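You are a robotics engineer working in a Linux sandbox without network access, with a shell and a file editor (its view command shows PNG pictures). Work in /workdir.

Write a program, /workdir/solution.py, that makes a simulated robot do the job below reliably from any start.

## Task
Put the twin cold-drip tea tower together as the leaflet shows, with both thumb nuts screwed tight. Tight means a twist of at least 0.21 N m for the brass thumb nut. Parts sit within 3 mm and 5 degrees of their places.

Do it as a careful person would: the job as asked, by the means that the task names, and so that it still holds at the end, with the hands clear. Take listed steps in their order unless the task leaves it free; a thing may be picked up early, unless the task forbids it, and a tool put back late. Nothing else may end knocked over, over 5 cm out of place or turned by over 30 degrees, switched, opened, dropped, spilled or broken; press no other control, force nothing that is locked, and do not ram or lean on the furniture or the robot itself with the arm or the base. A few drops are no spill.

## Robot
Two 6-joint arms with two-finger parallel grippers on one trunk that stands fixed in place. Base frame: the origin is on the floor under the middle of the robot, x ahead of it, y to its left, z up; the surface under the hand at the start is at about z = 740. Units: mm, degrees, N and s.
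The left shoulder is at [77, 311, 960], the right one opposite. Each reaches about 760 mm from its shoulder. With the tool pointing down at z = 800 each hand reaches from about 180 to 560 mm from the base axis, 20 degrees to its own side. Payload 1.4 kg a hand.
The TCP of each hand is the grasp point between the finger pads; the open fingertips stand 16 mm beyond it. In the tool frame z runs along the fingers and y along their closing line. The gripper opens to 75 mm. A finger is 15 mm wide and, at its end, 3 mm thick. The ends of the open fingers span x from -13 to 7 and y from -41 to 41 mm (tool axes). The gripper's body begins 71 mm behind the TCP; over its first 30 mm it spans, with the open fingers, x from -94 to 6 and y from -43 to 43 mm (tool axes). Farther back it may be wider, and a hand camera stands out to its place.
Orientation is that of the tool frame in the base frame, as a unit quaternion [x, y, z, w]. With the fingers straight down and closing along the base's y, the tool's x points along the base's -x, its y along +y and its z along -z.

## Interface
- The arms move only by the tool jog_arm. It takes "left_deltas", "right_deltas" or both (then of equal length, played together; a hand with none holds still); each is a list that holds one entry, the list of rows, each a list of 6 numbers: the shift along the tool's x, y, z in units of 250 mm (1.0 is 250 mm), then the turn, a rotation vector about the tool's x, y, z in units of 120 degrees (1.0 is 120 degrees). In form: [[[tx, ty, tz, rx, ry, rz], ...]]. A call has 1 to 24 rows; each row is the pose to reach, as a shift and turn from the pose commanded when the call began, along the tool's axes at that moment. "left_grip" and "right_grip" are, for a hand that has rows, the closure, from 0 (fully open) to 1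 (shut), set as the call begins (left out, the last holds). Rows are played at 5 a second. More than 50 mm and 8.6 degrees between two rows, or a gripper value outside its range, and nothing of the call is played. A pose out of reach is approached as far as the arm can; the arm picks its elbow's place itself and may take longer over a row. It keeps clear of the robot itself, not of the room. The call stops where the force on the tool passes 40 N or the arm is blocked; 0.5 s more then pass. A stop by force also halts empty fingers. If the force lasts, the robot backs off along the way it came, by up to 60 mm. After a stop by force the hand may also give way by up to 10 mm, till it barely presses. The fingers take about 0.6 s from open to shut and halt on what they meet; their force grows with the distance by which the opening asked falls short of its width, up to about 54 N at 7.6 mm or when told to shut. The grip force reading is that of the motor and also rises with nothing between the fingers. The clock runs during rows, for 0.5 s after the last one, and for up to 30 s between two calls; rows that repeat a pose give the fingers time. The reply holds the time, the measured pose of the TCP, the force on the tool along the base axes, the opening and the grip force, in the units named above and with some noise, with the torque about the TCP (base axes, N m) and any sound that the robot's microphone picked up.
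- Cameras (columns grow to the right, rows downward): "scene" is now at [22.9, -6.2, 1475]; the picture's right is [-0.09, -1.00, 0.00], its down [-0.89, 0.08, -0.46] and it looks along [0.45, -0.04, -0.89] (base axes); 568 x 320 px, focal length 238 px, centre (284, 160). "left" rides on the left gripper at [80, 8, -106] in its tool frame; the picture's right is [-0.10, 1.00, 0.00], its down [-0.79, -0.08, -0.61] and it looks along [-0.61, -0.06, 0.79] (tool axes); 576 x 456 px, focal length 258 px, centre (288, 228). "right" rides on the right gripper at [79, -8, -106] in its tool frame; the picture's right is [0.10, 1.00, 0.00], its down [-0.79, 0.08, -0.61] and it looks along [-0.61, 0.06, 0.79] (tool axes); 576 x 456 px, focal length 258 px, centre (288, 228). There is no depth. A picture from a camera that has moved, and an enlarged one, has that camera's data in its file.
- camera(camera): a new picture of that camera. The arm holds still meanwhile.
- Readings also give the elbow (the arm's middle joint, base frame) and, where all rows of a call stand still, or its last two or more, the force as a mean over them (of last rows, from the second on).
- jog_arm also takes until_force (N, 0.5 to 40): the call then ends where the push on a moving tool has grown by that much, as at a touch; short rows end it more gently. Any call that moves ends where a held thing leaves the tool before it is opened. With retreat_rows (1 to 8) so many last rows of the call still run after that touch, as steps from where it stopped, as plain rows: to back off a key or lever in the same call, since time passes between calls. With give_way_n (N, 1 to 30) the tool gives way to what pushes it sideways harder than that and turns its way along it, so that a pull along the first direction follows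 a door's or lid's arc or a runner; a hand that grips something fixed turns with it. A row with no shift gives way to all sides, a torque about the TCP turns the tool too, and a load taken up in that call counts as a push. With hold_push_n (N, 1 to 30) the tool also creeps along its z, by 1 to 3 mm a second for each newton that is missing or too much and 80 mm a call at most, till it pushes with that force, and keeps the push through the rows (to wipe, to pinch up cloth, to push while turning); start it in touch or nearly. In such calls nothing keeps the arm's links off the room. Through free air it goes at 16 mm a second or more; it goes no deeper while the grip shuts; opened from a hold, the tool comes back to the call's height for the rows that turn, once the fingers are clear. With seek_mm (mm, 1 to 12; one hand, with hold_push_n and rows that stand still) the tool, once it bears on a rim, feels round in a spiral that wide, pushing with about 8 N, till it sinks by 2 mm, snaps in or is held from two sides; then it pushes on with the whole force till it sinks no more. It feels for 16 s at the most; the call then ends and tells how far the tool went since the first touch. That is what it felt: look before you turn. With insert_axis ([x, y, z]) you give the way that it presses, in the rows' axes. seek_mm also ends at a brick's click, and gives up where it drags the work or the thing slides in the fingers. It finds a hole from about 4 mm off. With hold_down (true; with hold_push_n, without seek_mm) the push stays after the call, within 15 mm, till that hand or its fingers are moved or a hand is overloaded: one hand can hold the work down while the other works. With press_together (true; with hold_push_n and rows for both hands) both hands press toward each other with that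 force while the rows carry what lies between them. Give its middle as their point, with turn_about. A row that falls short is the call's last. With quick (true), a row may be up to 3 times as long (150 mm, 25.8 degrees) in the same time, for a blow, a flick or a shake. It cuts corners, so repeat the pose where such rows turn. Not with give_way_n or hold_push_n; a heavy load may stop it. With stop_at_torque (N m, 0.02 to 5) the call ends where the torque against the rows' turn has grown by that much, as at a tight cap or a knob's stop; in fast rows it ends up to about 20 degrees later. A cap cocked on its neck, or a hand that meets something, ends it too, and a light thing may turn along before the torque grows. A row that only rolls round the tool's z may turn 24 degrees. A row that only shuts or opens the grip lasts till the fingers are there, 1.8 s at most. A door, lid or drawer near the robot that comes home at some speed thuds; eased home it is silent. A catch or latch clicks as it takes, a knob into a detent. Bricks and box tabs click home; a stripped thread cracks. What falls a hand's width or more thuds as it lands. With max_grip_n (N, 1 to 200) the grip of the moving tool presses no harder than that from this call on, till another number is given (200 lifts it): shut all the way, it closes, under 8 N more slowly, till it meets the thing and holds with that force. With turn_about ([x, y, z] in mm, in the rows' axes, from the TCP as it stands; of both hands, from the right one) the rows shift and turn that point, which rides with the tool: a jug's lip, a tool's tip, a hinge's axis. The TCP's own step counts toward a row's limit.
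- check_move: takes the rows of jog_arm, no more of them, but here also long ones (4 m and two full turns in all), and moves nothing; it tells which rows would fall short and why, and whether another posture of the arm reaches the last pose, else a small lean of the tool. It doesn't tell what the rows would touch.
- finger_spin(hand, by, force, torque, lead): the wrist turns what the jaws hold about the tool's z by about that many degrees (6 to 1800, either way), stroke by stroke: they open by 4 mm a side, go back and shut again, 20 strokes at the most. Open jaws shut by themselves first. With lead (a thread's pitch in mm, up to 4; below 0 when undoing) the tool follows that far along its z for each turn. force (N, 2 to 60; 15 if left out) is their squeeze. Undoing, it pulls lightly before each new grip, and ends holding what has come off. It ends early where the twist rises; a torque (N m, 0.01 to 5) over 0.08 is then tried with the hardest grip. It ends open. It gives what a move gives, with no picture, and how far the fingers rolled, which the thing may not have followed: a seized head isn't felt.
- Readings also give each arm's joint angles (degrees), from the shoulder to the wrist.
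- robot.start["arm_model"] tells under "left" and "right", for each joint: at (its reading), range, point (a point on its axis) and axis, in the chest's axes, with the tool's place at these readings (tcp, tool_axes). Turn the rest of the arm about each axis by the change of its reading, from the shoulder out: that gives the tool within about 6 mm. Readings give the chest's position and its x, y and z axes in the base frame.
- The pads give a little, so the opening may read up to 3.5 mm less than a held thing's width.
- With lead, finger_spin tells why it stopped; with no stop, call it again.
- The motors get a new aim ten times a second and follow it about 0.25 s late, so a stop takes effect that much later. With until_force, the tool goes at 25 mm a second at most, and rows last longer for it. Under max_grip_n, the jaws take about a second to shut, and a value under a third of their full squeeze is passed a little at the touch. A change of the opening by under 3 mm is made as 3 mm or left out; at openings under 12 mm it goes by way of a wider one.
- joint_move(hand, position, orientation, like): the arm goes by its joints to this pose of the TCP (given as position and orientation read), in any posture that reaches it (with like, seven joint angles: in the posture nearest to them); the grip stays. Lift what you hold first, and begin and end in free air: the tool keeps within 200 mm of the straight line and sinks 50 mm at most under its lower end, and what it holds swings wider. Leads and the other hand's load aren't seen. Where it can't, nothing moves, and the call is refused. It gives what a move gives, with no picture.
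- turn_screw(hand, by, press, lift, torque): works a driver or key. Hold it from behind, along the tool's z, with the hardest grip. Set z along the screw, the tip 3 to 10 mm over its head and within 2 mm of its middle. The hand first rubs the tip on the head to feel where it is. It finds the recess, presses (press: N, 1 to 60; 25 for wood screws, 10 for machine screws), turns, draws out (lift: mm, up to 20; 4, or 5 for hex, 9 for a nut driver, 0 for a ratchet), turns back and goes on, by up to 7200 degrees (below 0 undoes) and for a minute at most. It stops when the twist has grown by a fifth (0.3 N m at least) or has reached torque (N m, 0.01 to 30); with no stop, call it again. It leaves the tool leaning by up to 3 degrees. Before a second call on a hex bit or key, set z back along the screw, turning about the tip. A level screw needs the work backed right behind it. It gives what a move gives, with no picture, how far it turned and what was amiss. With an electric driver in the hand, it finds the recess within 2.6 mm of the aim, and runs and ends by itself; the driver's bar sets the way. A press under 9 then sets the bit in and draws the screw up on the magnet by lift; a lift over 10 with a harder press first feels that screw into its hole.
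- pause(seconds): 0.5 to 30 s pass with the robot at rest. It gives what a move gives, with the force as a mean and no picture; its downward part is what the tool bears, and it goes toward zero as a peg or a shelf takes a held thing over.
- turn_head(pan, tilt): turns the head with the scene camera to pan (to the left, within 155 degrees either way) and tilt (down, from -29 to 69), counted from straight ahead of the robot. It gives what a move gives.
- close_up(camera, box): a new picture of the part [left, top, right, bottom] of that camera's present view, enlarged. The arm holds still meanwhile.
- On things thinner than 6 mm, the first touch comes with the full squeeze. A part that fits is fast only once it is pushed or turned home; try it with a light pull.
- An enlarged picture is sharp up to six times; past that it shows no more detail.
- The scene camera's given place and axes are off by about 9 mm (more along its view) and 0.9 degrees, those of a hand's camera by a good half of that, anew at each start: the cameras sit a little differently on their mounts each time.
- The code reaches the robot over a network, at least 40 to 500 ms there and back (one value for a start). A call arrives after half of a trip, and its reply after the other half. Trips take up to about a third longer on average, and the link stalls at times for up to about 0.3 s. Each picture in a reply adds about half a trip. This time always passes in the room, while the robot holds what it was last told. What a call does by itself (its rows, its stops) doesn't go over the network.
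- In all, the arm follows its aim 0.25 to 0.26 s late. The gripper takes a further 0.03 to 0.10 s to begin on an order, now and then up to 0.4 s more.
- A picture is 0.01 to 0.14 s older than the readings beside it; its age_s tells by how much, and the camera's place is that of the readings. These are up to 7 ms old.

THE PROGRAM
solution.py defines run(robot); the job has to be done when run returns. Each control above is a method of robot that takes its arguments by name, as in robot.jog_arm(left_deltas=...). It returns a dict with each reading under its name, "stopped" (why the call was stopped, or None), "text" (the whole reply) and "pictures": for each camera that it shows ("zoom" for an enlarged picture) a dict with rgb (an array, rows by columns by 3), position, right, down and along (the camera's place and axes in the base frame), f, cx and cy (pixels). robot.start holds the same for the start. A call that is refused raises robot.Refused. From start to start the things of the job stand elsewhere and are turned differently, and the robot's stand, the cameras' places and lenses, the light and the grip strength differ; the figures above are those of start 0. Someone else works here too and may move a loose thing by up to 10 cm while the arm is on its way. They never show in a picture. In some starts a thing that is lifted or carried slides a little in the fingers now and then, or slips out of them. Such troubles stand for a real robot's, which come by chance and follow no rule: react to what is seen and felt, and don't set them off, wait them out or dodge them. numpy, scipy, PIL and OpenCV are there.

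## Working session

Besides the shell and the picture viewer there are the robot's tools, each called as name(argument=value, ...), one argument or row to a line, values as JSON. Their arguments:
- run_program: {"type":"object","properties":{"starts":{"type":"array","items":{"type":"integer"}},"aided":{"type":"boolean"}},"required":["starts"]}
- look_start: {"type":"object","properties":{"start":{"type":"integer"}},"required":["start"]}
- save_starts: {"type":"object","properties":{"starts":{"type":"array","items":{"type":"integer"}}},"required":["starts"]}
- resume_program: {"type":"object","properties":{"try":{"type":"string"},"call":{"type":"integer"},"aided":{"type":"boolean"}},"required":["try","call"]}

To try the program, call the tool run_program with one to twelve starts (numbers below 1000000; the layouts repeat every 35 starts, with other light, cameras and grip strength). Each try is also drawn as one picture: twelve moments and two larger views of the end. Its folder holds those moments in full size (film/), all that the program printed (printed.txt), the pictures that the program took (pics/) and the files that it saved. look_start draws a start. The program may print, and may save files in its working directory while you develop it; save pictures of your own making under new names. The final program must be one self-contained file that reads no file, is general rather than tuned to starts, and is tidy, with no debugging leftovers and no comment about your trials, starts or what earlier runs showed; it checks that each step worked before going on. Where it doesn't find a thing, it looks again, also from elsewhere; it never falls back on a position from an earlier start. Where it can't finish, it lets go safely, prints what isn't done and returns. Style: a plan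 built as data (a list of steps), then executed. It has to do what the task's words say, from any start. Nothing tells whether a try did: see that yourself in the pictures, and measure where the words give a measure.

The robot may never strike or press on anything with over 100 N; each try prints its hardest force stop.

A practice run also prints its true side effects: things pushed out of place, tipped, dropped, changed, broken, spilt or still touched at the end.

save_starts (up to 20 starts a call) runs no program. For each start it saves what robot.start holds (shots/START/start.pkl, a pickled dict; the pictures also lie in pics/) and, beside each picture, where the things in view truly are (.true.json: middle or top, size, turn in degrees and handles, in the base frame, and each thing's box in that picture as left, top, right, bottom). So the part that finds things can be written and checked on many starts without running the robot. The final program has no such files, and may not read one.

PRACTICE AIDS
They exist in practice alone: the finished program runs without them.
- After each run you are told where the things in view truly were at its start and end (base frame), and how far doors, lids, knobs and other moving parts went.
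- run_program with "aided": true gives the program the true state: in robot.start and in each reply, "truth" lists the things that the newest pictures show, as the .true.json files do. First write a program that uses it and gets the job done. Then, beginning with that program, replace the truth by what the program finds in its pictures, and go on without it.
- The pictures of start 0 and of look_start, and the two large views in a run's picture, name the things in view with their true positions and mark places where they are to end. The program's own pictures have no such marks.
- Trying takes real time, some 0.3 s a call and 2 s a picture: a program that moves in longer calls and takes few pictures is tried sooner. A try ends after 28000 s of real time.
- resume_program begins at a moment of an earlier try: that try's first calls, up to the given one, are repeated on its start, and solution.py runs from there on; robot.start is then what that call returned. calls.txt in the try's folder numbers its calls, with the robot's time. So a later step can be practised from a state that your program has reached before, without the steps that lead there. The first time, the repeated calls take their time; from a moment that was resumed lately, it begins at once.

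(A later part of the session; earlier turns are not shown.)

```bash
cd /workdir && cat src/80_skills.py
```

```text
# ---------------------------------------------------------------------------- taking and leaving parts

LIGHT_GRIP, FULL_GRIP = 12, 200


def confirm(rig, hand, part):
    """Measures a resting part from close by, and forgets it if it is not there. One that is hidden is taken to lie as it did."""
    points = part.centre() + 1.25 * (part.corners() - part.centre())
    fit, sightings = locate(rig, [rig.look(eye, points, 20 if eye else 8) for eye in (hand, None)], part, (3, 12),
                            either_way=not standing(part.T) and part.kind not in REVERSIBLE)
    TRACE(fit, "confirm")
    if sightings[0].count < 12 and (fit or sightings[1].count < 20):
        return
    if not fit or not sightings[0].used:
        forget(rig, part)
        rig.refuted.append((part.kind, part.centre()))
        raise Trouble(f"the {part.kind} is not where it was")
    fit.polish()
    NOTE("confirmed", twist_of(inverse(part.T) @ fit.pose(fit.anchor(part))))
    fit.commit()


def squared(grip, kind):
    """A grip as the flat fingers leave it: the part's axis lies midway between them."""
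    axis = grip[:3, 2] * (1, 0, 1)
    turn = turn_onto(grip[:3, 1], np.array([0, np.sign(grip[1, 1]), 0])) if kind == "shelf" else turn_onto(grip[:3, 2], axis)
    grip = pose(turn) @ grip
    return moved(grip, (0, -grip[1, 3], 0))


def approach(rig, hand, part, T, back, opening):
    """Goes near a resting part, measures it, and comes from behind to a tool pose that is given in the part's frame."""
    believed = part.T
    rig.travel(rig.other(hand), PARKED)
    rig.travel(hand, hand.angles_for(moved(believed @ T, STANDOFF * back + 4 * UP)), opening)
    confirm(rig, hand, part)
    if np.linalg.norm(part.T[:3, 3] - believed[:3, 3]) > 10 or angle_between(part.T[:3, 2], believed[:3, 2]) > 15 * DEG:
        raise Trouble(f"the {part.kind} has moved")
    rig.glide(hand, moved(part.T @ T, 35 * back + 3 * UP), 15)
    rig.settle(hand, moved(part.T @ T, 22 * back + 2 * UP), back, 1.3)
    rig.glide(hand, part.T @ T, 5)
    NOTE("at grasp", twist_of(inverse(part.T @ T) @ hand.tool()))
    if np.linalg.norm((hand.tool() - part.T @ T)[:3, 3]) > 5 + 0.5 * rig.variety:
        rig.glide(hand, moved(part.T @ T, STANDOFF * back + 4 * UP))
        raise Trouble(f"something keeps the hand from the {part.kind}")


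def draw_out(rig, parts):
    """Shifts a part that no hand can take with the shut fingertips. Unless it is a shelf by the deck, it is first measured anew."""
    part = max(parts, key=lambda thing: thing.centre()[0] * (thing.centre()[0] < 270))
    hooked = part.kind == "shelf" and part.centre()[0] < 270
    if not hooked and rig.variety < 3:
        for part in parts:
            for view in look_closely(rig, part.corners()[::5], 130):
                confirm(rig, view.hand, part)
        raise Trouble(f"no hand can take the {part.kind} to its place")
    hand, T, back, pull, slide = plan_drag(rig, part) if hooked else plan_nudge(rig, part)
    approach(rig, hand, part, inverse(part.T) @ T, back, 0)
    hand.bias = np.zeros(6)
    rig.glide(hand, moved(hand.wanted(), pull), 4)
    part.T = slide @ part.T
    rig.glide(hand, moved(hand.wanted(), 25 * back - 4 * unit(pull)), 5)
    back_off(rig, hand)
    confirm(rig, hand, part)


def take(rig, part, grasp):
    """Goes to a part, measures it, and shuts the fingers on it."""
    hand, opening, part.T = grasp.hand, opening_for(grasp.hold), grasp.source
    NOTE("grasp", hand.name, grasp.merit, grasp.ease, part.T[:3, 3], grasp.hold, float(np.degrees(np.arctan2(np.hypot(*grasp.pick[:2, 2]), -grasp.pick[2, 2]))), grasp.pick[:3, 3], grasp.target[:3, 3])
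    approach(rig, hand, part, grasp.pick, grasp.back, opening)
    rig.set_opening(hand, 0, max_grip_n=FULL_GRIP)
    NOTE("shut", twist_of(inverse(part.T @ grasp.pick) @ hand.tool()), hand.width)
    width = hand.width
    if abs(width - grasp.hold.width) > 5:
        rig.set_opening(hand, opening)
        rig.glide(hand, moved(part.T @ grasp.pick, STANDOFF * grasp.back + 4 * UP))
        forget(rig, part)
        rig.refuted += [(part.kind, part.centre())] * int(width < EMPTY)
        raise Trouble(f"the fingers missed the {part.kind}")
    part.T = part.T @ grasp.pick @ inverse(grasp.place)
    hand.held, hand.grip, hand.bias = part, squared(inverse(hand.tool()) @ part.T, part.kind), hand.aim - hand.q
    hand.origin = None if in_caddy(caddy_of(rig), part) else part.T


def check_grip(rig, hand, nearby=np.zeros((0, 3))):
    """Looks at the held part and at points around it. Gives the fit that tells how it lies in the fingers, and the views.

    A part that is all but hidden is taken to lie as it did."""
    views = [rig.look(eye, np.vstack([hand.held.corners(), nearby]), 14 if eye else 8) for eye in (hand, None)]
    fit, sightings = locate(rig, views, hand.held, (2, 7, 16))
    if not fit and max(s.count for s in sightings) > 20:
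        KEEP_VIEW(rig, views[0], "lost")
        raise Trouble(f"the {hand.held.kind} cannot be made out between the fingers")
    return fit or Fit(rig), views


def back_off(rig, hand, without=None):
    """Draws the free hand back the way that has most room."""
    obstacles = [thing for thing in rig.things if thing is not without]
    eases, ways = ease_of_leaving(rig, hand, hand.tool()[None], hand.width, obstacles)
    hand.bias = np.zeros(6)
    rig.glide(hand, moved(hand.tool(), (STANDOFF if eases[0] > -3 else 30) * ways[0] + 4 * UP), 9)


def let_go(rig, hand):
    """Takes the strain off a part that rests, opens the fingers and draws the hand back."""
    part, hand.held = hand.held, None
    rig.play(hand, np.array([hand.q, hand.q]))
    rig.set_opening(hand, min(FULL_WIDTH, hand.width + 14))
    back_off(rig, hand, part)


def lift_off(rig, hand):
    """Raises the held part from its rest. A needle locks in its hole if the wrist sags, so the sag of a pull is allowed for."""
    lift, start = MANNERS[hand.held.kind].lift, hand.tool()
    if hand.held.kind != "needle" or hand.origin is not None:
        return rig.glide(hand, moved(hand.wanted(), lift * UP), 8)
    hand.bias = np.zeros(6)
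    for pull in (1.8, 3.2):
        for goal in np.linspace(15, lift, 4):
            q = hand.angles_for(moved(start, np.outer(np.linspace(hand.tool()[2, 3] - start[2, 3], goal, 7).clip(None, goal), UP)))
            rig.play(hand, q + hand.strain(q, pull * UP))
            NOTE("pull", pull, goal, twist_of(inverse(pose(at=start[:3, 3])) @ hand.tool() @ inverse(pose(start[:3, :3]))), FORCE(hand))
            if hand.tool()[2, 3] - start[2, 3] < goal - 8 - 0.1 * goal:
                break
        else:
            return
    rig.glide(hand, start, 5)
    let_go(rig, hand)
    raise Trouble("the needle binds in its hole")


def put_down(rig, hand, T):
    """Carries the held part to a pose on the table and leaves it there."""
    part = hand.held
    rig.travel(hand, hand.angles_for(moved(T, 35 * UP) @ inverse(hand.grip)))
    try:
        check_grip(rig, hand)[0].commit()
    except Trouble:
        if rig.variety < 3:
            raise
    rig.settle(hand, moved(T, 9 * UP) @ inverse(hand.grip), UP, 1.5, apply(hand.grip, key_points(part.kind)))
    rig.glide(hand, moved(T, -4 * UP) @ inverse(hand.grip), 2)
    part.T = pose(T[:3, :3], (*part.T[:2, 3], T[2, 3]))
    NOTE("put down", twist_of(inverse(T) @ hand.tool() @ hand.grip))
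    let_go(rig, hand)


def set_aside(rig, hand):
    """Puts the held part down wherever its grip allows, upright if it can be, or else back where it was."""
    part = hand.held
    rig.lost.add(part.kind)
    obstacles, sides = [thing for thing in rig.things if thing is not part], spin(2, np.arange(0, 360, 15) * DEG)
    for lying in [False] * (part.kind != "needle") + [True] * (part.kind != "shelf"):
        places = (free_places(rig, part, lying)[:600:3, None] @ (sides[::12] if part.kind == "shelf" else sides)).reshape(-1, 4, 4)
        places = places[np.abs((places @ inverse(hand.grip))[:, 2, 1]) < 0.15]
        places = places[np.sort(rig.random.permutation(len(places))[:1200])]
        eases = ease_of_visit(rig, hand, places @ inverse(hand.grip), 40, hand.width, hand.width + 14, obstacles)[0]
        if len(places) and eases.max() > 0:
            return put_down(rig, hand, places[np.minimum(eases, 8).argmax()])
    if hand.origin is None:
        raise Trouble(f"there is no place to put the {part.kind} down")
    put_down(rig, hand, hand.origin)


# ---------------------------------------------------------------------------- seating parts

class Rubbing(NamedTuple):
    radii: tuple      # at which the spiral begins and ends
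    force: float
    depth: float      # how far below where the part hangs the spiral is aimed


SEEKING = Rubbing((1.5, 4.5), 1.5, 1), Rubbing((4.5, 8), 1.5, 1)
EASING = Rubbing((1.5, 2.5), 2.5, 6), Rubbing((3, 4.5), 2.5, 6)
# Where a part is tried, in mm from its seat toward the hand and across; the soft arm lets it slide away from the hand as it bears.
AIMS = (0.6, 0), (0.6, 1.5), (0.6, -1.5), (2.2, 0), (-1, 0), (0.6, 0)


def place_of(rig, step):
    return rig.base.T @ shift(step.x, 0, step.z)


def built(rig, kind, step):
    """The part of a kind on the tower that is nearest to a step's place."""
    return min((t for t in rig.tower() if t.kind == kind), key=lambda t: np.linalg.norm(t.seat[:3, 3] - (step.x, 0, step.z)))


def seat_of(rig, step, centred=False):
    """Where the step's part has to enter, given where the part that takes it has come to be. If centred, only its height counts."""
    host, mouth = built(rig, step.host, step), np.array([step.x, 0, step.entry])
    off = apply(host.T @ inverse(host.seat), mouth) - apply(rig.base.T, mouth)
    return moved(place_of(rig, step), off * UP if centred else off)


def rise_of(step):
    """How far over its seat a part is brought."""
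    return step.entry - step.z + 17


def key_points(kind):
    """The points of a part that have to be in line as it enters."""
    if kind == "shelf":
        return np.array([(-ROD_X, 0, 0), (ROD_X, 0, 0), (0, 60, 0)])
    return np.array([(0, 0, 0), (0, 0, 50)])


def offsets(part, seat):
    """How far to the side of a seat a part is, and how far above it its highest entering point."""
    points = apply(inverse(seat) @ part.T, key_points(part.kind)[:2 if part.kind == "shelf" else 1])
    return np.hypot(np.abs(points[:, 0]) - ROD_X * (part.kind == "shelf"), points[:, 1]).max(), points[:, 2].max()


def entered(part, seat, step):
    aside, height = offsets(part, seat)
    return aside < 7 and height < step.entry - step.z - 2.5


def sight(rig, hand, step):
    """Measures the held part against the tower. Gives the step from true poses to the arm's own reckoning."""
    part, host = hand.held, built(rig, step.host, step)
    mouth = np.array([step.x, 0, min(step.entry - 20, part.T[2, 3] - TABLE)])
    fit, views = check_grip(rig, hand, apply(rig.base.T, around(mouth, 45)))
    tower = [fit.spot_tower(view, {host} - {rig.base}, least=0.4) for view in views]
    for view in views * (host is not rig.base):
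        fit.spot(view, host, least=0.4)
    fit.polish()
    TRACE(fit, "sight")
    if not any(s.used for s in tower) and max(s.count for s in tower) > 150:
        raise Trouble("the tower is not where it was")
    NOTE("doubt", [fit.doubt(fit.place(part, views[0]), p, fit.anchor(host)) for p in key_points(part.kind)], "grip change", twist_of(fit.pose(fit.anchor(part)) @ inverse(hand.grip)))
    fit.commit()
    if part.kind == "spacer":
        fit.trim_head()
    NOTE("head", float(twist_of(rig.head_error)[3] / DEG), float(rig.head_swing[3] / DEG))
    return hand.tool() @ inverse(fit.pose(fit.tool(hand, views[0])))


def line_up(rig, hand, step, aim):
    """Brings the held part to hover over its seat, shifted by the aim, and gives that pose of the seat in the arm's own reckoning."""
    points, manner = key_points(step.kind), MANNERS[step.kind]
    seat = moved(sight(rig, hand, step) @ seat_of(rig, step), aim)
    for _ in range(3):
        hover = moved(seat, (step.entry - step.z + manner.hover) * UP)
        rig.settle(hand, hover @ inverse(hand.grip), UP, 0.8 * manner.play, apply(hand.grip, points))
        seat = moved(sight(rig, hand, step) @ seat_of(rig, step), aim)
        NOTE("hover", *(offsets(hand.held, seat) - np.array([0, step.entry - step.z])), twist_of(inverse(seat) @ hand.held.T))
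        if offsets(hand.held, seat)[0] < 1.3 * manner.play and angle_between(hand.held.T[:3, 2], UP) < 2.5 * DEG:
            break
    return seat


def rub(rig, hand, T, rubbing):
    """Presses down at a pose and circles about it in a widening spiral."""
    rows = np.arange(20)
    reach, turn = np.interp(rows, (1, 4, 15, 18), (0, *rubbing.radii, 0)), rows + rig.random.uniform(0, 2 * np.pi)
    q = hand.angles_for(moved(T, np.c_[reach * np.cos(turn), reach * np.sin(turn), 0 * rows]))
    rig.play(hand, q + hand.bias + hand.strain(q, -rubbing.force * UP) * np.interp(rows, (-1, 2, 16, 19), (0, 1, 1, 0))[:, None])


def lower(rig, hand, seat, goal, enough, pace, rubbings):
    """Lowers the held part toward a height over its seat, rubbing it about where it hangs. True once it is low enough."""
    for rubbing in (*rubbings, None):
        rig.glide(hand, moved(seat, goal * UP) @ inverse(hand.grip), pace)
        aside, height = offsets(hand.held, seat)
        NOTE("lower", goal, enough, "height", height, twist_of(inverse(seat) @ hand.held.T), FORCE(hand))
        if height < enough or not rubbing:
            return height < enough and aside < 9
        rub(rig, hand, moved(seat, max(goal, height - rubbing.depth) * UP) @ inverse(hand.grip), rubbing)


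def withdraw(rig, hand, seat, step):
    """Lifts the held part off its seat, level and in short stages. False if it hangs fast there."""
    aside, height = offsets(hand.held, seat)
    for goal in np.arange(height + 6, rise_of(step), 7) if aside < 15 else []:
        T = moved(seat, goal * UP) @ inverse(hand.grip)
        if leeway(hand.angles_for(T)) < 0:
            break
        rig.glide(hand, T, 4)
        if offsets(hand.held, seat)[1] < goal - 11:
            return False
    if aside >= 15 or hand.held.kind != "shelf":
        return True
    for _ in range(3):
        holes = apply(inverse(sight(rig, hand, step) @ seat_of(rig, step)) @ hand.held.T, key_points("shelf")[:2])
        room = holes[:, 2].min() - (step.entry - step.z)
        if room > 2:
            return True
        rig.glide(hand, moved(hand.wanted(), min(10 - room, 15) * UP), 4)
    return False


def enter(rig, hand, step):
    """Lines the held part up and gets its lower end into or onto what takes it. Gives the arm's reckoning there."""
    depth, back = step.entry - step.z, unit(-hand.tool()[:3, 2] * (1, 1, 0))
    for aim in np.array(AIMS) @ [back, np.cross(UP, back)]:
        seat = line_up(rig, hand, step, aim)
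        for sinking in (7, 12):
            sunk = lower(rig, hand, seat, max(depth - sinking, 0), depth - 2.5, 2, SEEKING)
            reckoning = sight(rig, hand, step)
            seat = reckoning @ seat_of(rig, step)
            NOTE("entered?", offsets(hand.held, seat), depth)
            if entered(hand.held, seat, step):
                return reckoning
            if not sunk:
                break
        if not withdraw(rig, hand, seat, step):
            break
    raise Trouble(f"the {step.kind} does not enter")


def bring_home(rig, hand, step, reckoning):
    """Carries the entered part down to its seat, and pushes it toward the middle of its place."""
    for _ in range(4):
        place = reckoning @ seat_of(rig, step, centred=True)
        aside, height = offsets(hand.held, place)
        NOTE("home?", aside, height)
        if height > 2.5:
            for goal in [*np.arange(height - 15, 8, -50), 0]:
                if not lower(rig, hand, place, goal, goal + 9 if goal else 3.5, 6 if goal else 4, EASING):
                    break
        elif aside > 1.4 and step.kind != "nut":
            goal = hand.angles_for(moved(hand.tool(), (place[:3, 3] - hand.held.T[:3, 3]) * (1, 1, 0)))
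            rig.play(hand, np.array([goal + share * LAG * np.tanh((goal - hand.q) / (0.1 * DEG)) for share in (0, 0.4, 0.7, 0.7)]))
        else:
            return
        reckoning = sight(rig, hand, step)
        if not entered(hand.held, reckoning @ seat_of(rig, step), step) and step.entry - step.z > 8:
            raise Trouble(f"the {step.kind} has come out again")


def check_seat(rig, views, part, step):
    """Whether a part sits in its place, by the views and if need be by another look. If so, it now belongs to the tower."""
    for look in range(3):
        if look or len(views) < 2:
            views = views + look_closely(rig, part.corners()[::5], 60 + np.ptp(part.corners()[:, :2], axis=0).max() / 4, 0)
        part.seat = shift(step.x, 0, step.z)
        fit, _ = locate(rig, views, part, (3, 10), True)
        TRACE(fit, "seated")
        if fit:
            fit.polish()
            fit.commit()
            aside, height = offsets(part, seat_of(rig, step, centred=True))
            if part.kind != "shelf":
                aside = np.hypot(*apply(inverse(place_of(rig, step)), part.centre())[:2])
            NOTE("seated", aside, height, twist_of(inverse(place_of(rig, step)) @ part.T))
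            if (aside < (2.4 if rig.variety < 3 else 3.3) and height < (5 if part.kind == "nut" else 2.5)
                    and angle_between(part.T[:3, 2], UP) < 3.5 * DEG):
                part.seat = part.seat @ spin(2, heading(part.T) - heading(rig.base.T))
                return True
        part.seat = None
    if not fit:
        forget(rig, part)
    return False


def surroundings(part):
    return np.vstack([part.corners(), around(part.T[:3, 3], 45)])


def fit_part(rig, step):
    """Fetches a part of the step's kind and seats it. One that is already at the seat comes first."""
    parts = [thing for thing in rig.loose() if thing.kind == step.kind]
    for part in parts:
        off = apply(inverse(place_of(rig, step)), part.centre())
        if np.hypot(*off[:2]) < 30 and off[2] > 0:
            if check_seat(rig, [rig.look(None, surroundings(part))], part, step):
                return
            parts = [part] * (part in rig.things)
    if not parts:
        raise Trouble(f"no {step.kind} is to be found")
    for _ in range(6):
        seat = seat_of(rig, step)
        option = plan_transfer(rig, parts, seat, rise_of(step))
        if not (option and option.ease > 0) and make_room(rig, parts, step):
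            continue
        if not option:
            draw_out(rig, parts)
            continue
        part, grasp, hand, parts = option.part, option.grasp, option.grasp.hand, [option.part]
        take(rig, part, grasp)
        if entered(part, seat, step):
            reckoning = sight(rig, hand, step)
            break
        lift_off(rig, hand)
        if grasp.target is seat:
            if not follow_tower(rig, rig.look(None, tower_corners(rig), 30)):
                raise Trouble("the tower is not where it was")
            rig.travel(hand, hand.angles_for(moved(seat_of(rig, step), rise_of(step) * UP) @ inverse(hand.grip)))
            reckoning = enter(rig, hand, step)
            break
        put_down(rig, hand, grasp.target)
    else:
        raise Trouble(f"the {step.kind} cannot be held so that it goes into place")
    bring_home(rig, hand, step, reckoning)
    let_go(rig, hand)
    part.T = seat_of(rig, step)
    if not check_seat(rig, [rig.look(eye, surroundings(part)) for eye in (hand, None)], part, step):
        raise Trouble(f"the {step.kind} is not seated")


# ---------------------------------------------------------------------------- screwing the nuts

THREAD, NUT_OPENING = 1.25, 48.0
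TIGHT = 0.3           # N m; the 0.21 that is asked for, and a margin for the arm's reckoning


def gauge(rig, hand, nut):
    """The nut's height over its seat, and the step from true poses to the arm's own reckoning."""
    view = rig.look(hand, surroundings(nut))
    fit, _ = locate(rig, [view], nut, (1.5, 2, 12), True)
    TRACE(fit, "gauge")
    if not fit:
        raise Trouble("the nut is not to be seen on its rod")
    fit.polish()
    fit.commit()
    return offsets(nut, rig.base.T @ nut.seat)[1], hand.tool() @ inverse(fit.pose(fit.tool(hand, view)))


def stroke(rig, hand, tools, height, press=0.0, **options):
    """Grips the nut, turns it through the tool poses, lets go and comes back. True if the twist stopped the turn."""
    turned, rows = np.array([twist_of(T @ inverse(tools[0]))[5] for T in tools]), np.arange(len(tools))
    q = hand.angles_for(moved(tools, np.outer(np.maximum(height + THREAD * turned / (2 * np.pi), 0), UP)))
    pressing, stop = hand.strain(q, -press * UP) * np.clip(np.minimum(rows, rows[::-1]) / 2, 0, 1)[:, None], None
    try:
        rig.play(hand, np.vstack([q[[0] * 4], q + pressing]), 0, **options)
    except Blocked as blocked:
        stop = blocked
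    NOTE("stroke", str(stop), MOMENT(hand), FORCE(hand), hand.width, float(np.degrees(twist_of(hand.tool() @ inverse(tools[0]))[5])))
    gripped, back = 25 < hand.width < 33, q[np.abs(q - hand.q).max(1).argmin()::-max(1, int(ROW_TURN / abs(turned[1])))]
    if stop:
        rig.set_opening(hand, NUT_OPENING)
    rig.play(hand, np.vstack([[hand.aim] * 3, back, q[:1]]), NUT_OPENING)
    if not gripped:
        raise Trouble("the fingers missed the nut")
    if stop and "stop_at_torque" not in options:
        raise stop
    return "torque" in str(stop)


def screw_tight(rig, step):
    """Runs a nut down its rod with a light grip, then twists it with the full grip till it resists twice in a row."""
    nut = built(rig, "nut", step)
    nut.seat = inverse(rig.base.T) @ seat_of(rig, step, centred=True)
    hand, tools, way = plan_stroke(rig, nut, NUT_OPENING)
    NOTE("stroke plan", hand.name, STROKE_STEP * (len(tools) - 1), float(np.degrees(np.arccos(-tools[0][2, 2]))))
    rig.travel(rig.other(hand), PARKED)
    rig.travel(hand, hand.angles_for(moved(tools[0], STANDOFF * way + 10 * UP)), NUT_OPENING)
    height, reckoning = gauge(rig, hand, nut)
    rig.glide(hand, reckoning @ moved(tools[0], height * UP), 6)
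    fall, idle = THREAD * STROKE_STEP * (len(tools) - 1) / 360, 0
    for _ in range(40):
        before, (height, reckoning) = height, gauge(rig, hand, nut)
        idle = idle + 1 if before - height < 0.5 * fall else 0
        NOTE("nut height", height, idle)
        if idle > 5:
            raise Trouble("the nut does not go down its thread")
        last = height < 1 or height < 2 and idle > 1
        for count in range(int((max(height, 0) + 0.3) / fall) + 1 if last else int(np.clip((height - 0.6) / fall, 1, 3))):
            stroke(rig, hand, reckoning @ tools, height - count * fall, min(idle, 3.0) + 0.5 * bool(idle), max_grip_n=LIGHT_GRIP)
        if last:
            break
    stops = []
    slow = rig.base.T @ nut.seat @ spin(2, -np.arange(20) * 1.25 * DEG) @ inverse(rig.base.T @ nut.seat) @ tools[0]
    while stops[-2:] != [True, True] and len(stops) < 14:
        rig.set_opening(hand, 0, max_grip_n=FULL_GRIP)
        stops.append(stroke(rig, hand, reckoning @ slow, 0, stop_at_torque=TIGHT))
    height, _ = gauge(rig, hand, nut)
    NOTE("nut end", height, str(stops))
    back_off(rig, hand, nut)
    if stops[-2:] != [True, True] or height > 1.5:
        raise Trouble("the nut is not tight")
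```

```bash
cd /workdir && cat src/70_grasps.py
```

```text
# ---------------------------------------------------------------------------- choosing grasps

class Hold(NamedTuple):
    height: float     # of the grasp point on the part
    width: float      # of the part there
    depth: float      # how far beyond the TCP the grasp point lies on the fingers


class Manner(NamedTuple):
    """How a kind of part is handled."""
    holds: tuple      # best first
    lift: float       # how far the part is raised straight up from where it rests
    play: float       # how far off its lower end may be as it enters
    hover: float = 5  # how far over the mouth it is lined up


MANNERS = {
    "spacer": Manner((Hold(86, 24, 0), Hold(72, 24, 0), Hold(76, 24, 10)), 50, 1.2),
    "flask": Manner((Hold(40, 58, 3),), 40, 0.9),
    "shelf": Manner((Hold(9, 56, 6), Hold(14, 56, 6)), 40, 0.7, 9),
    "chamber": Manner((Hold(60, 46, 0), Hold(46, 46, 0)), 45, 1.5),
    "filter": Manner((Hold(61, 13, 5), Hold(60, 13, 13)), 40, 0.8),
    "nut": Manner((Hold(13.5, 30, 6), Hold(11, 30, 9)), 40, 0.6),
    "tank": Manner((Hold(76, 56, 0), Hold(58, 56, 0)), 45, 1.5),
    "lid": Manner((Hold(18.5, 57, 6),), 40, 0.9),
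    "needle": Manner((Hold(90.5, 18, 6), Hold(87, 18, 12)), 105, 1.0),
}
SHELF_HOLDS = (-121, -60, -30, 0, 30, 50, 65, 80)
TRESTLE = Shape().box((-130, 130), (-70, 70), (-30, 0))
SWEEP = Shape().box((-95, 60), (-50, 50), (-170, 16))
REVERSIBLE = ("spacer", "nut", "shelf")
STANDOFF = 70.0
STROKE_STEP = 7.2     # degrees between the tool poses of a stroke around a nut


class Grasp(NamedTuple):
    merit: float
    ease: float
    hand: Hand
    hold: Hold
    source: np.ndarray    # the part's pose where it is taken
    pick: np.ndarray      # the tool's pose on the part there, in the part's frame
    back: np.ndarray      # the direction from which the hand comes
    target: np.ndarray    # the part's pose where it is left
    place: np.ndarray     # the tool's pose on the part there


def opening_for(hold):
    return min(FULL_WIDTH, hold.width + 20)


def leaning(hold, pitch):
    """The tool's pose on a part with the fingers closing across it, leaning by the pitch."""
    return shift(0, 0, hold.height) @ spin(1, np.pi - pitch * DEG) @ shift(0, 0, -hold.depth)


@functools.cache
def tool_poses(hand, kind, hold):
    """Rows of tool poses on a part, which differ within a row by a symmetry of the part, and the merit of each row."""
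    flat = kind == "shelf"
    xs, pitches = np.array(list(itertools.product(SHELF_HOLDS if flat else [0], range(-40, 65, 4) if flat else range(-170, 190, 10)))).T
    rows, skin = moved(leaning(hold, pitches), np.outer(xs, (1, 0, 0))), hand.body.skin(15)
    merits = -2 * MANNERS[kind].holds.index(hold) - 3 * (pitches < 0) - np.abs(pitches - 35) / 30 - 0.12 * np.abs(xs)
    free = clearance(apply(rows, skin), np.zeros(len(skin)), [Thing(SHAPES[kind], np.eye(4))], 30) > 6
    return spin(2, np.arange(0, 360, 180 if flat else 15) * DEG) @ rows[free, None], merits[free]


def ease(rig, hand, tools, stops, obstacles):
    """How comfortably the hand works around each tool pose; not above zero where it cannot.

    A stop is an offset from the poses, the opening there, and the least room that it needs."""
    score, stances = np.full(len(tools), 12.0), [hand.angles_for(moved(tools, offset)) for offset, _, _ in stops]
    for q in stances:
        score = np.min([score, leeway(q) - 2, spare_reach(q) / 2.5], 0)
    for q, (_, opening, least) in zip(stances, stops):
        alive = np.flatnonzero(score > 0)
        room = rig.room(hand, q[alive], opening, obstacles, enough=14) - least
        score[alive] = np.minimum(score[alive], room if least > 0 else np.where(room > 0, 12, room))
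    return score


def ease_of_leaving(rig, hand, tools, opening, obstacles):
    """Ease of the free hand's way to or from the tool poses, along its fingers or from above, and that way."""
    ways = np.array([-tools[:, :3, 2], 0 * tools[:, :3, 2] + UP])
    scores = np.array([ease(rig, hand, tools, [(share * STANDOFF * way + 4 * UP, opening, 2) for share in (0.25, 0.6, 1)], obstacles)
                       for way in ways]) - [[0], [0.5]]
    return scores.max(0), ways[scores.argmax(0), np.arange(len(tools))]


def ease_of_visit(rig, hand, tools, rise, width, opening, obstacles):
    """Ease of taking or leaving a part at the tool poses and of carrying it over the rise, and the free hand's way."""
    stops = [(0 * UP, opening, -1), (7 * UP, opening, 2)] + [(z * UP, width, 2) for z in np.linspace(rise, 0, int(rise / 35) + 1, False)]
    score, ways = ease(rig, hand, tools, stops, obstacles), np.zeros((len(tools), 3))
    alive = np.flatnonzero(score > 0)
    if len(alive):
        leaving, ways[alive] = ease_of_leaving(rig, hand, tools[alive], opening, obstacles)
        score[alive] = np.minimum(score[alive], leaving)
    return score, ways


class Site:
    """A pose at which a part is taken or left, with the ease of every hand's every hold there."""

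    def __init__(self, rig, part, T, rise, taking=True, partners=()):
        """With partners, only the rows of tool poses that serve at one of those sites are tried."""
        self.kind, self.T, self.eases, self.ways = part.kind, T, {}, {}
        obstacles = [thing for thing in rig.things if thing is not part]
        if part.kind == "shelf" and T[2, 3] < TABLE + 40:
            obstacles.append(Thing(TRESTLE, T))
        for key in itertools.product(rig.hands, MANNERS[part.kind].holds):
            hand, hold = key
            tools = T @ tool_poses(hand, part.kind, hold)[0]
            tried = np.abs(tools[..., 2, 1]) < 0.26
            if partners:
                tried &= np.max([partner.eases[key].max(1) for partner in partners], 0)[:, None] > 0
            self.eases[key], self.ways[key] = np.zeros(tried.shape), np.zeros(tried.shape + (3,))
            if tried.any():
                opening = opening_for(hold) if taking else hold.width + 12
                eases, ways = ease_of_visit(rig, hand, tools[tried], rise, hold.width, opening, obstacles)
                eyes = (moved(tools[tried], STANDOFF * ways) @ hand.mount)[:, :3, 3]
                blind = hidden(eyes, apply(T, hold.height * UP), planes_of(obstacles + [DECK])) & taking
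                self.eases[key][tried], self.ways[key][tried] = np.where(blind, eases / 6, eases), ways

    def scope(self):
        """The sum of all eases."""
        return sum(np.maximum(eases, 0).sum() for eases in self.eases.values())


def best_grasp(rig, source, target):
    """The best way to take a part at one site and leave it at another, or None. A rig that has had to retry varies its choice."""
    found = []
    for (hand, hold), picks in source.eases.items():
        places, (holds, merits) = target.eases[hand, hold], tool_poses(hand, source.kind, hold)
        worst = np.minimum(picks[:, :, None], places[:, None])
        if worst.max() > 0:
            starts, ends = hand.angles_for(source.T @ holds)[:, :, None], hand.angles_for(target.T @ holds)[:, None]
            pairs = 2 * worst - 2.5 * np.maximum(4 - worst, 0) + 0.3 * (picks[:, :, None] + places[:, None]) + merits[:, None, None]
            pairs -= np.abs(starts - ends).max(-1) + 1.5 * np.abs(ends[..., 4] - np.pi / 2)
            pairs += rig.variety * rig.random.normal(size=(len(pairs), 1, pairs.shape[2]))
            row, i, j = np.unravel_index(np.where(worst > 0, pairs, -np.inf).argmax(), pairs.shape)
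            found.append(Grasp(pairs[row, i, j], worst[row, i, j], hand, hold, source.T, holds[row, i],
                               source.ways[hand, hold][row, i], target.T, holds[row, j]))
    return max(found, key=lambda grasp: grasp.merit, default=None)


def frames_of(part):
    """The poses by which a resting part may be reckoned: either end up if both are alike, and with y level if it lies."""
    frames = [part.T]
    if part.kind in REVERSIBLE:
        frames.append(part.T @ moved(spin(1, np.pi), 2 * part.shape.centre()))
        frames = [T for T in frames if T[2, 2] > -0.5]
    return [T if part.kind == "shelf" or standing(T) else T @ spin(2, np.arctan2(T[2, 1], T[2, 0])) for T in frames]


def free_places(rig, part, lying=False):
    """Poses in which a part can be left on bare table, the roomiest and handiest first."""
    poses = [T for T in resting_poses(part.kind, lying)[::5 if part.kind == "shelf" or lying else 1] if (abs(T[2, 2]) < 0.3) == lying]
    spots = np.array(list(itertools.product(range(220, 600, 25), range(-475, 500, 25), [0])), float)
    poses = moved(np.array(poses)[:, None], spots).reshape(-1, 4, 4)
    poses[:, 2, 3] -= apply(poses, np.vstack(part.shape.corners))[..., 2].min(1) - TABLE
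    skin = apply(poses, part.shape.skin(20))
    room = np.minimum(rig.map.bare_around(skin).min(1) + 12, clearance(skin, np.zeros(skin.shape[1]), [t for t in rig.things if t is not part], 70))
    merits = room - 0.15 * np.hypot(poses[:, 0, 3] - 390, np.abs(poses[:, 1, 3]) - 170)
    return poses[[k for k in np.argsort(-merits) if room[k] > 18]]


class Option(NamedTuple):
    merit: float
    ease: float
    part: Thing
    grasp: Grasp


def halts(rig, part, site, goal):
    """Options for moving a part to a handier place on the table. Those that leave the goal out of reach have no ease."""
    options = []
    for lying in [False] * (part.kind != "needle") + [True] * (part.kind == "needle" or part.kind in TOPPLES and not standing(site.T)):
        places = free_places(rig, part, lying)
        axes = places[:, :3, 0] * places[:, :1, 0] if part.kind == "shelf" else places[:, :3, 2]
        for T in places[distinct(np.c_[places[:, :3, 3], 350 * axes], 110, 45)]:
            halt = Site(rig, part, T, MANNERS[part.kind].lift, True, [site, goal])
            legs = best_grasp(rig, site, halt), best_grasp(rig, halt, goal)
            if all(legs):
                options.append(Option(min(leg.merit for leg in legs) - 6, min(leg.ease for leg in legs), part, legs[0]))
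                if options[-1].ease > 6 or sum(option.ease > 0 for option in options) > 7:
                    return options
            elif legs[0] and legs[0].ease > 2 and np.linalg.norm(T[:3, 3] - site.T[:3, 3]) > 60:
                options.append(Option(legs[0].merit - 100 - 0.1 * np.hypot(T[0, 3] - 400, T[1, 3]), 0, part, legs[0]))
    return options


def plan_transfer(rig, parts, seat, rise):
    """The best option for taking one of the parts to the seat, or else to a handier place on the table, or None."""
    sites = [(part, Site(rig, part, T, MANNERS[part.kind].lift)) for part in parts for T in frames_of(part)]
    grasps = [(part, best_grasp(rig, site, Site(rig, part, seat, rise, False, [site]))) for part, site in sites]
    options = [Option(grasp.merit, grasp.ease, part, grasp) for part, grasp in grasps if grasp]
    for part, site in sorted(sites, key=lambda entry: -entry[1].scope()):
        if site.scope() and all(option.ease <= (6 if part.kind == "shelf" else 3.5) for option in options):
            options += halts(rig, part, site, Site(rig, part, seat, rise, False))
    return max(options, key=lambda option: option.merit, default=None)


def hook_poses(out):
    """Tool poses that put the shut fingertips into a hole at the origin, and how steeply each would ride out of it in a pull."""
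    swing, lean, roll = np.array(list(itertools.product(range(-90, 91, 30), range(0, 41, 8), range(0, 360, 20)))).T * DEG
    tools = spin(2, swing) @ spin(1, np.pi + lean) @ spin(2, roll) @ shift(3, 0, -9)
    tips = apply(tools, np.vstack([finger_shape(side).skin(2) for side in SIDES]))
    fitting = (np.hypot(tips[..., 0], tips[..., 1]) * (tips[..., 2] < 0)).max(1) < 11
    return tools[fitting], (out @ tools[fitting, :3, :3] @ [(0, -0.5), (0, 0), (-1, -0.87)]).max(1)


def plan_drag(rig, shelf):
    """A hand, its pose in a hole of a shelf, its way there, the pull that draws the shelf out, and the slide that the shelf makes."""
    others, out = [thing for thing in rig.things if thing is not shelf], unit(shelf.T[:3, 1] * (1, 1, 0) * shelf.T[0, 1])
    (hooks, ramps), skin, found = hook_poses(out), shelf.shape.skin(15), []
    for hand, arm, length in itertools.product(rig.hands, np.outer(SIDES, SEAT_X * shelf.T[:3, 0]), (32, 46, 60)):
        tools, pull, pivot = moved(hooks, shelf.centre() + arm + 6 * UP), length * out, shelf.centre() - 2 * arm
        turns = np.linspace(0.3, 1, 3) * np.arctan2(np.cross(arm, pull - 5 * out)[2], 3 * SEAT_X ** 2)
        slides = shift(*pivot) @ spin(2, turns) @ shift(*-pivot)
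        if clearance(apply(slides @ shelf.T, skin), np.zeros(len(skin)), others, 20).min() > 4:
            eases, ways = ease_of_leaving(rig, hand, tools, 0, rig.things)
            eases = np.minimum(eases, ease(rig, hand, tools, [(0 * UP, 0, 0), (6 * UP, 0, 3), (pull / 2, 0, 0), (pull + 30 * UP, 0, 3)], others))
            merits = eases - 12 * np.maximum(ramps, 0.2) + 0.15 * length - 0.3 * arm[0] + rig.variety * rig.random.normal(size=len(eases))
            found += [(merits[k], hand, tools[k], ways[k], pull, slides[-1]) for k in np.flatnonzero(eases > 0)]
            NOTE("drag", hand.name, arm, length, int((eases > 0).sum()), len(eases), *[v[np.where(eases > 0, merits, -99).argmax()] for v in (eases, ramps, merits)])
    if not found:
        raise Trouble("no hand can take the shelf or draw it out")
    return max(found, key=lambda entry: entry[0])[1:]


def best_push(rig, part, through, push):
    """A hand, the pose of its shut fingers behind a part, its way there and the move that makes a push through a point, or None."""
    swing, lean, roll = np.array(list(itertools.product(range(0, 360, 30), range(0, 61, 15), range(0, 360, 30)))).T * DEG
    turns = spin(2, swing) @ spin(1, np.pi + lean) @ spin(2, roll - swing) @ shift(1.5, 0, -15)
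    others, skin, way, found = [t for t in rig.things if t is not part], apply(part.T, part.shape.skin(4)), unit(push), []
    for hand, level in itertools.product(rig.hands, (0.45, 0.75)):
        tip = np.r_[through[:2], TABLE + level * min(skin[:, 2].max() - TABLE, 56)]
        met = (skin[:, 2] > tip[2] - 3) & (np.abs((skin - tip) @ np.cross(UP, way)) < 10)
        tools, move = moved(turns, tip + (((skin[met] - tip) @ way).min(initial=0) - 12) * way), push + 8 * way
        eases = np.minimum(ease(rig, hand, tools, [(0 * UP, 0, 2)], rig.things),
                           ease(rig, hand, tools, [(move / 2, 0, 2), (move, 0, 2), (move + 25 * UP, 0, 2)], others))
        good = eases > 0
        if good.any():
            leaving, ways = ease_of_leaving(rig, hand, tools[good], 0, rig.things)
            merits = np.minimum(eases[good], leaving) - 3 * lean[good] - 5 * level + 0.3 * rig.variety * rig.random.normal(size=len(ways))
            found += [(merits[k], hand, tools[good][k], ways[k], move) for k in np.flatnonzero(leaving > 0)]
    return max(found, key=lambda entry: entry[0])[1:] if found else None


def plan_nudge(rig, part):
    """Like plan_drag, for a push along or across a part after which it can be taken. A push along its side turns it."""
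    others, skin, T = [t for t in rig.things if t is not part], part.shape.skin(12), frames_of(part)[0]
    across = unit(T[:3, 1] * (1, 1, 0))
    along, (length, width) = np.cross(UP, across), np.ptp(apply(T, skin) @ np.transpose([np.cross(UP, across), across]), axis=0)
    pushes = [(part.centre(), side * size * way, 0) for way in (across, along) for side in SIDES for size in (35, 90, 150)]
    pushes += [(part.centre() + 0.38 * (flank * width * across - side * length * along), side * 35 * along, side * flank * 45 * DEG)
               for side, flank in itertools.product(SIDES, SIDES)]
    found, shares = [], np.linspace(0, 1, 8)
    for through, push, turn in pushes:
        slides = pose(at=through + np.outer(shares, push)) @ spin(2, shares * turn) @ shift(*-through)
        points = apply(slides @ T, skin)
        rooms = clearance(points, np.zeros(len(skin)), others, 20)
        if rooms.min() > min(rooms[0], 5) - 6 and rig.map.inside(points).min() > 40:
            scope = Site(rig, part, slides[-1] @ T, MANNERS[part.kind].lift).scope()
            plan = scope > 0 and best_push(rig, part, through, push)
            NOTE("nudge", push, turn, float(scope), bool(plan))
            if plan:
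                found.append((np.log(min(scope, 200)) - np.linalg.norm(push) / 100 + 0.1 * rig.variety * rig.random.normal(), *plan, slides[-1]))
    if not found:
        raise Trouble(f"no hand can take the {part.kind} or push it clear")
    return max(found, key=lambda entry: entry[0])[1:]


def plan_stroke(rig, nut, opening):
    """The hand and the tool poses of the longest clockwise stroke around a nut, and the way to its first pose."""
    obstacles, found = [thing for thing in rig.things if thing is not nut], []
    for hand, pitch in itertools.product(rig.hands, range(30, 100, 10)):
        tools = rig.base.T @ nut.seat @ spin(2, np.arange(0, -360, -STROKE_STEP) * DEG) @ leaning(MANNERS["nut"].holds[0], pitch)
        eases, q = ease(rig, hand, tools, [(0 * UP, opening, 0), (8 * UP, opening, 2)], obstacles), hand.angles_for(tools)
        good = (eases > 3) & (np.abs(q - np.roll(q, 1, 0)).max(1) < 15 * DEG)
        if good.any():
            leaving, ways = ease_of_leaving(rig, hand, moved(tools, 6 * UP), opening, obstacles)
            onward = (np.arange(len(tools))[:, None] + np.arange(20)) % len(tools)
            runs = np.cumprod(good[onward], 1) * (leaving > 1)[:, None]
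            merits = (runs * (1.4 + 0.03 * eases[onward])).sum(1) - abs(pitch - 50) / 12 + rig.variety * rig.random.normal()
            first = merits.argmax()
            found.append((merits[first], hand, tools[onward[first][runs[first] > 0]], ways[first]))
    found = [entry for entry in found if len(entry[2]) > 4]
    if not found:
        raise Trouble("no hand can turn the nut")
    return max(found, key=lambda entry: entry[0])[1:]
```

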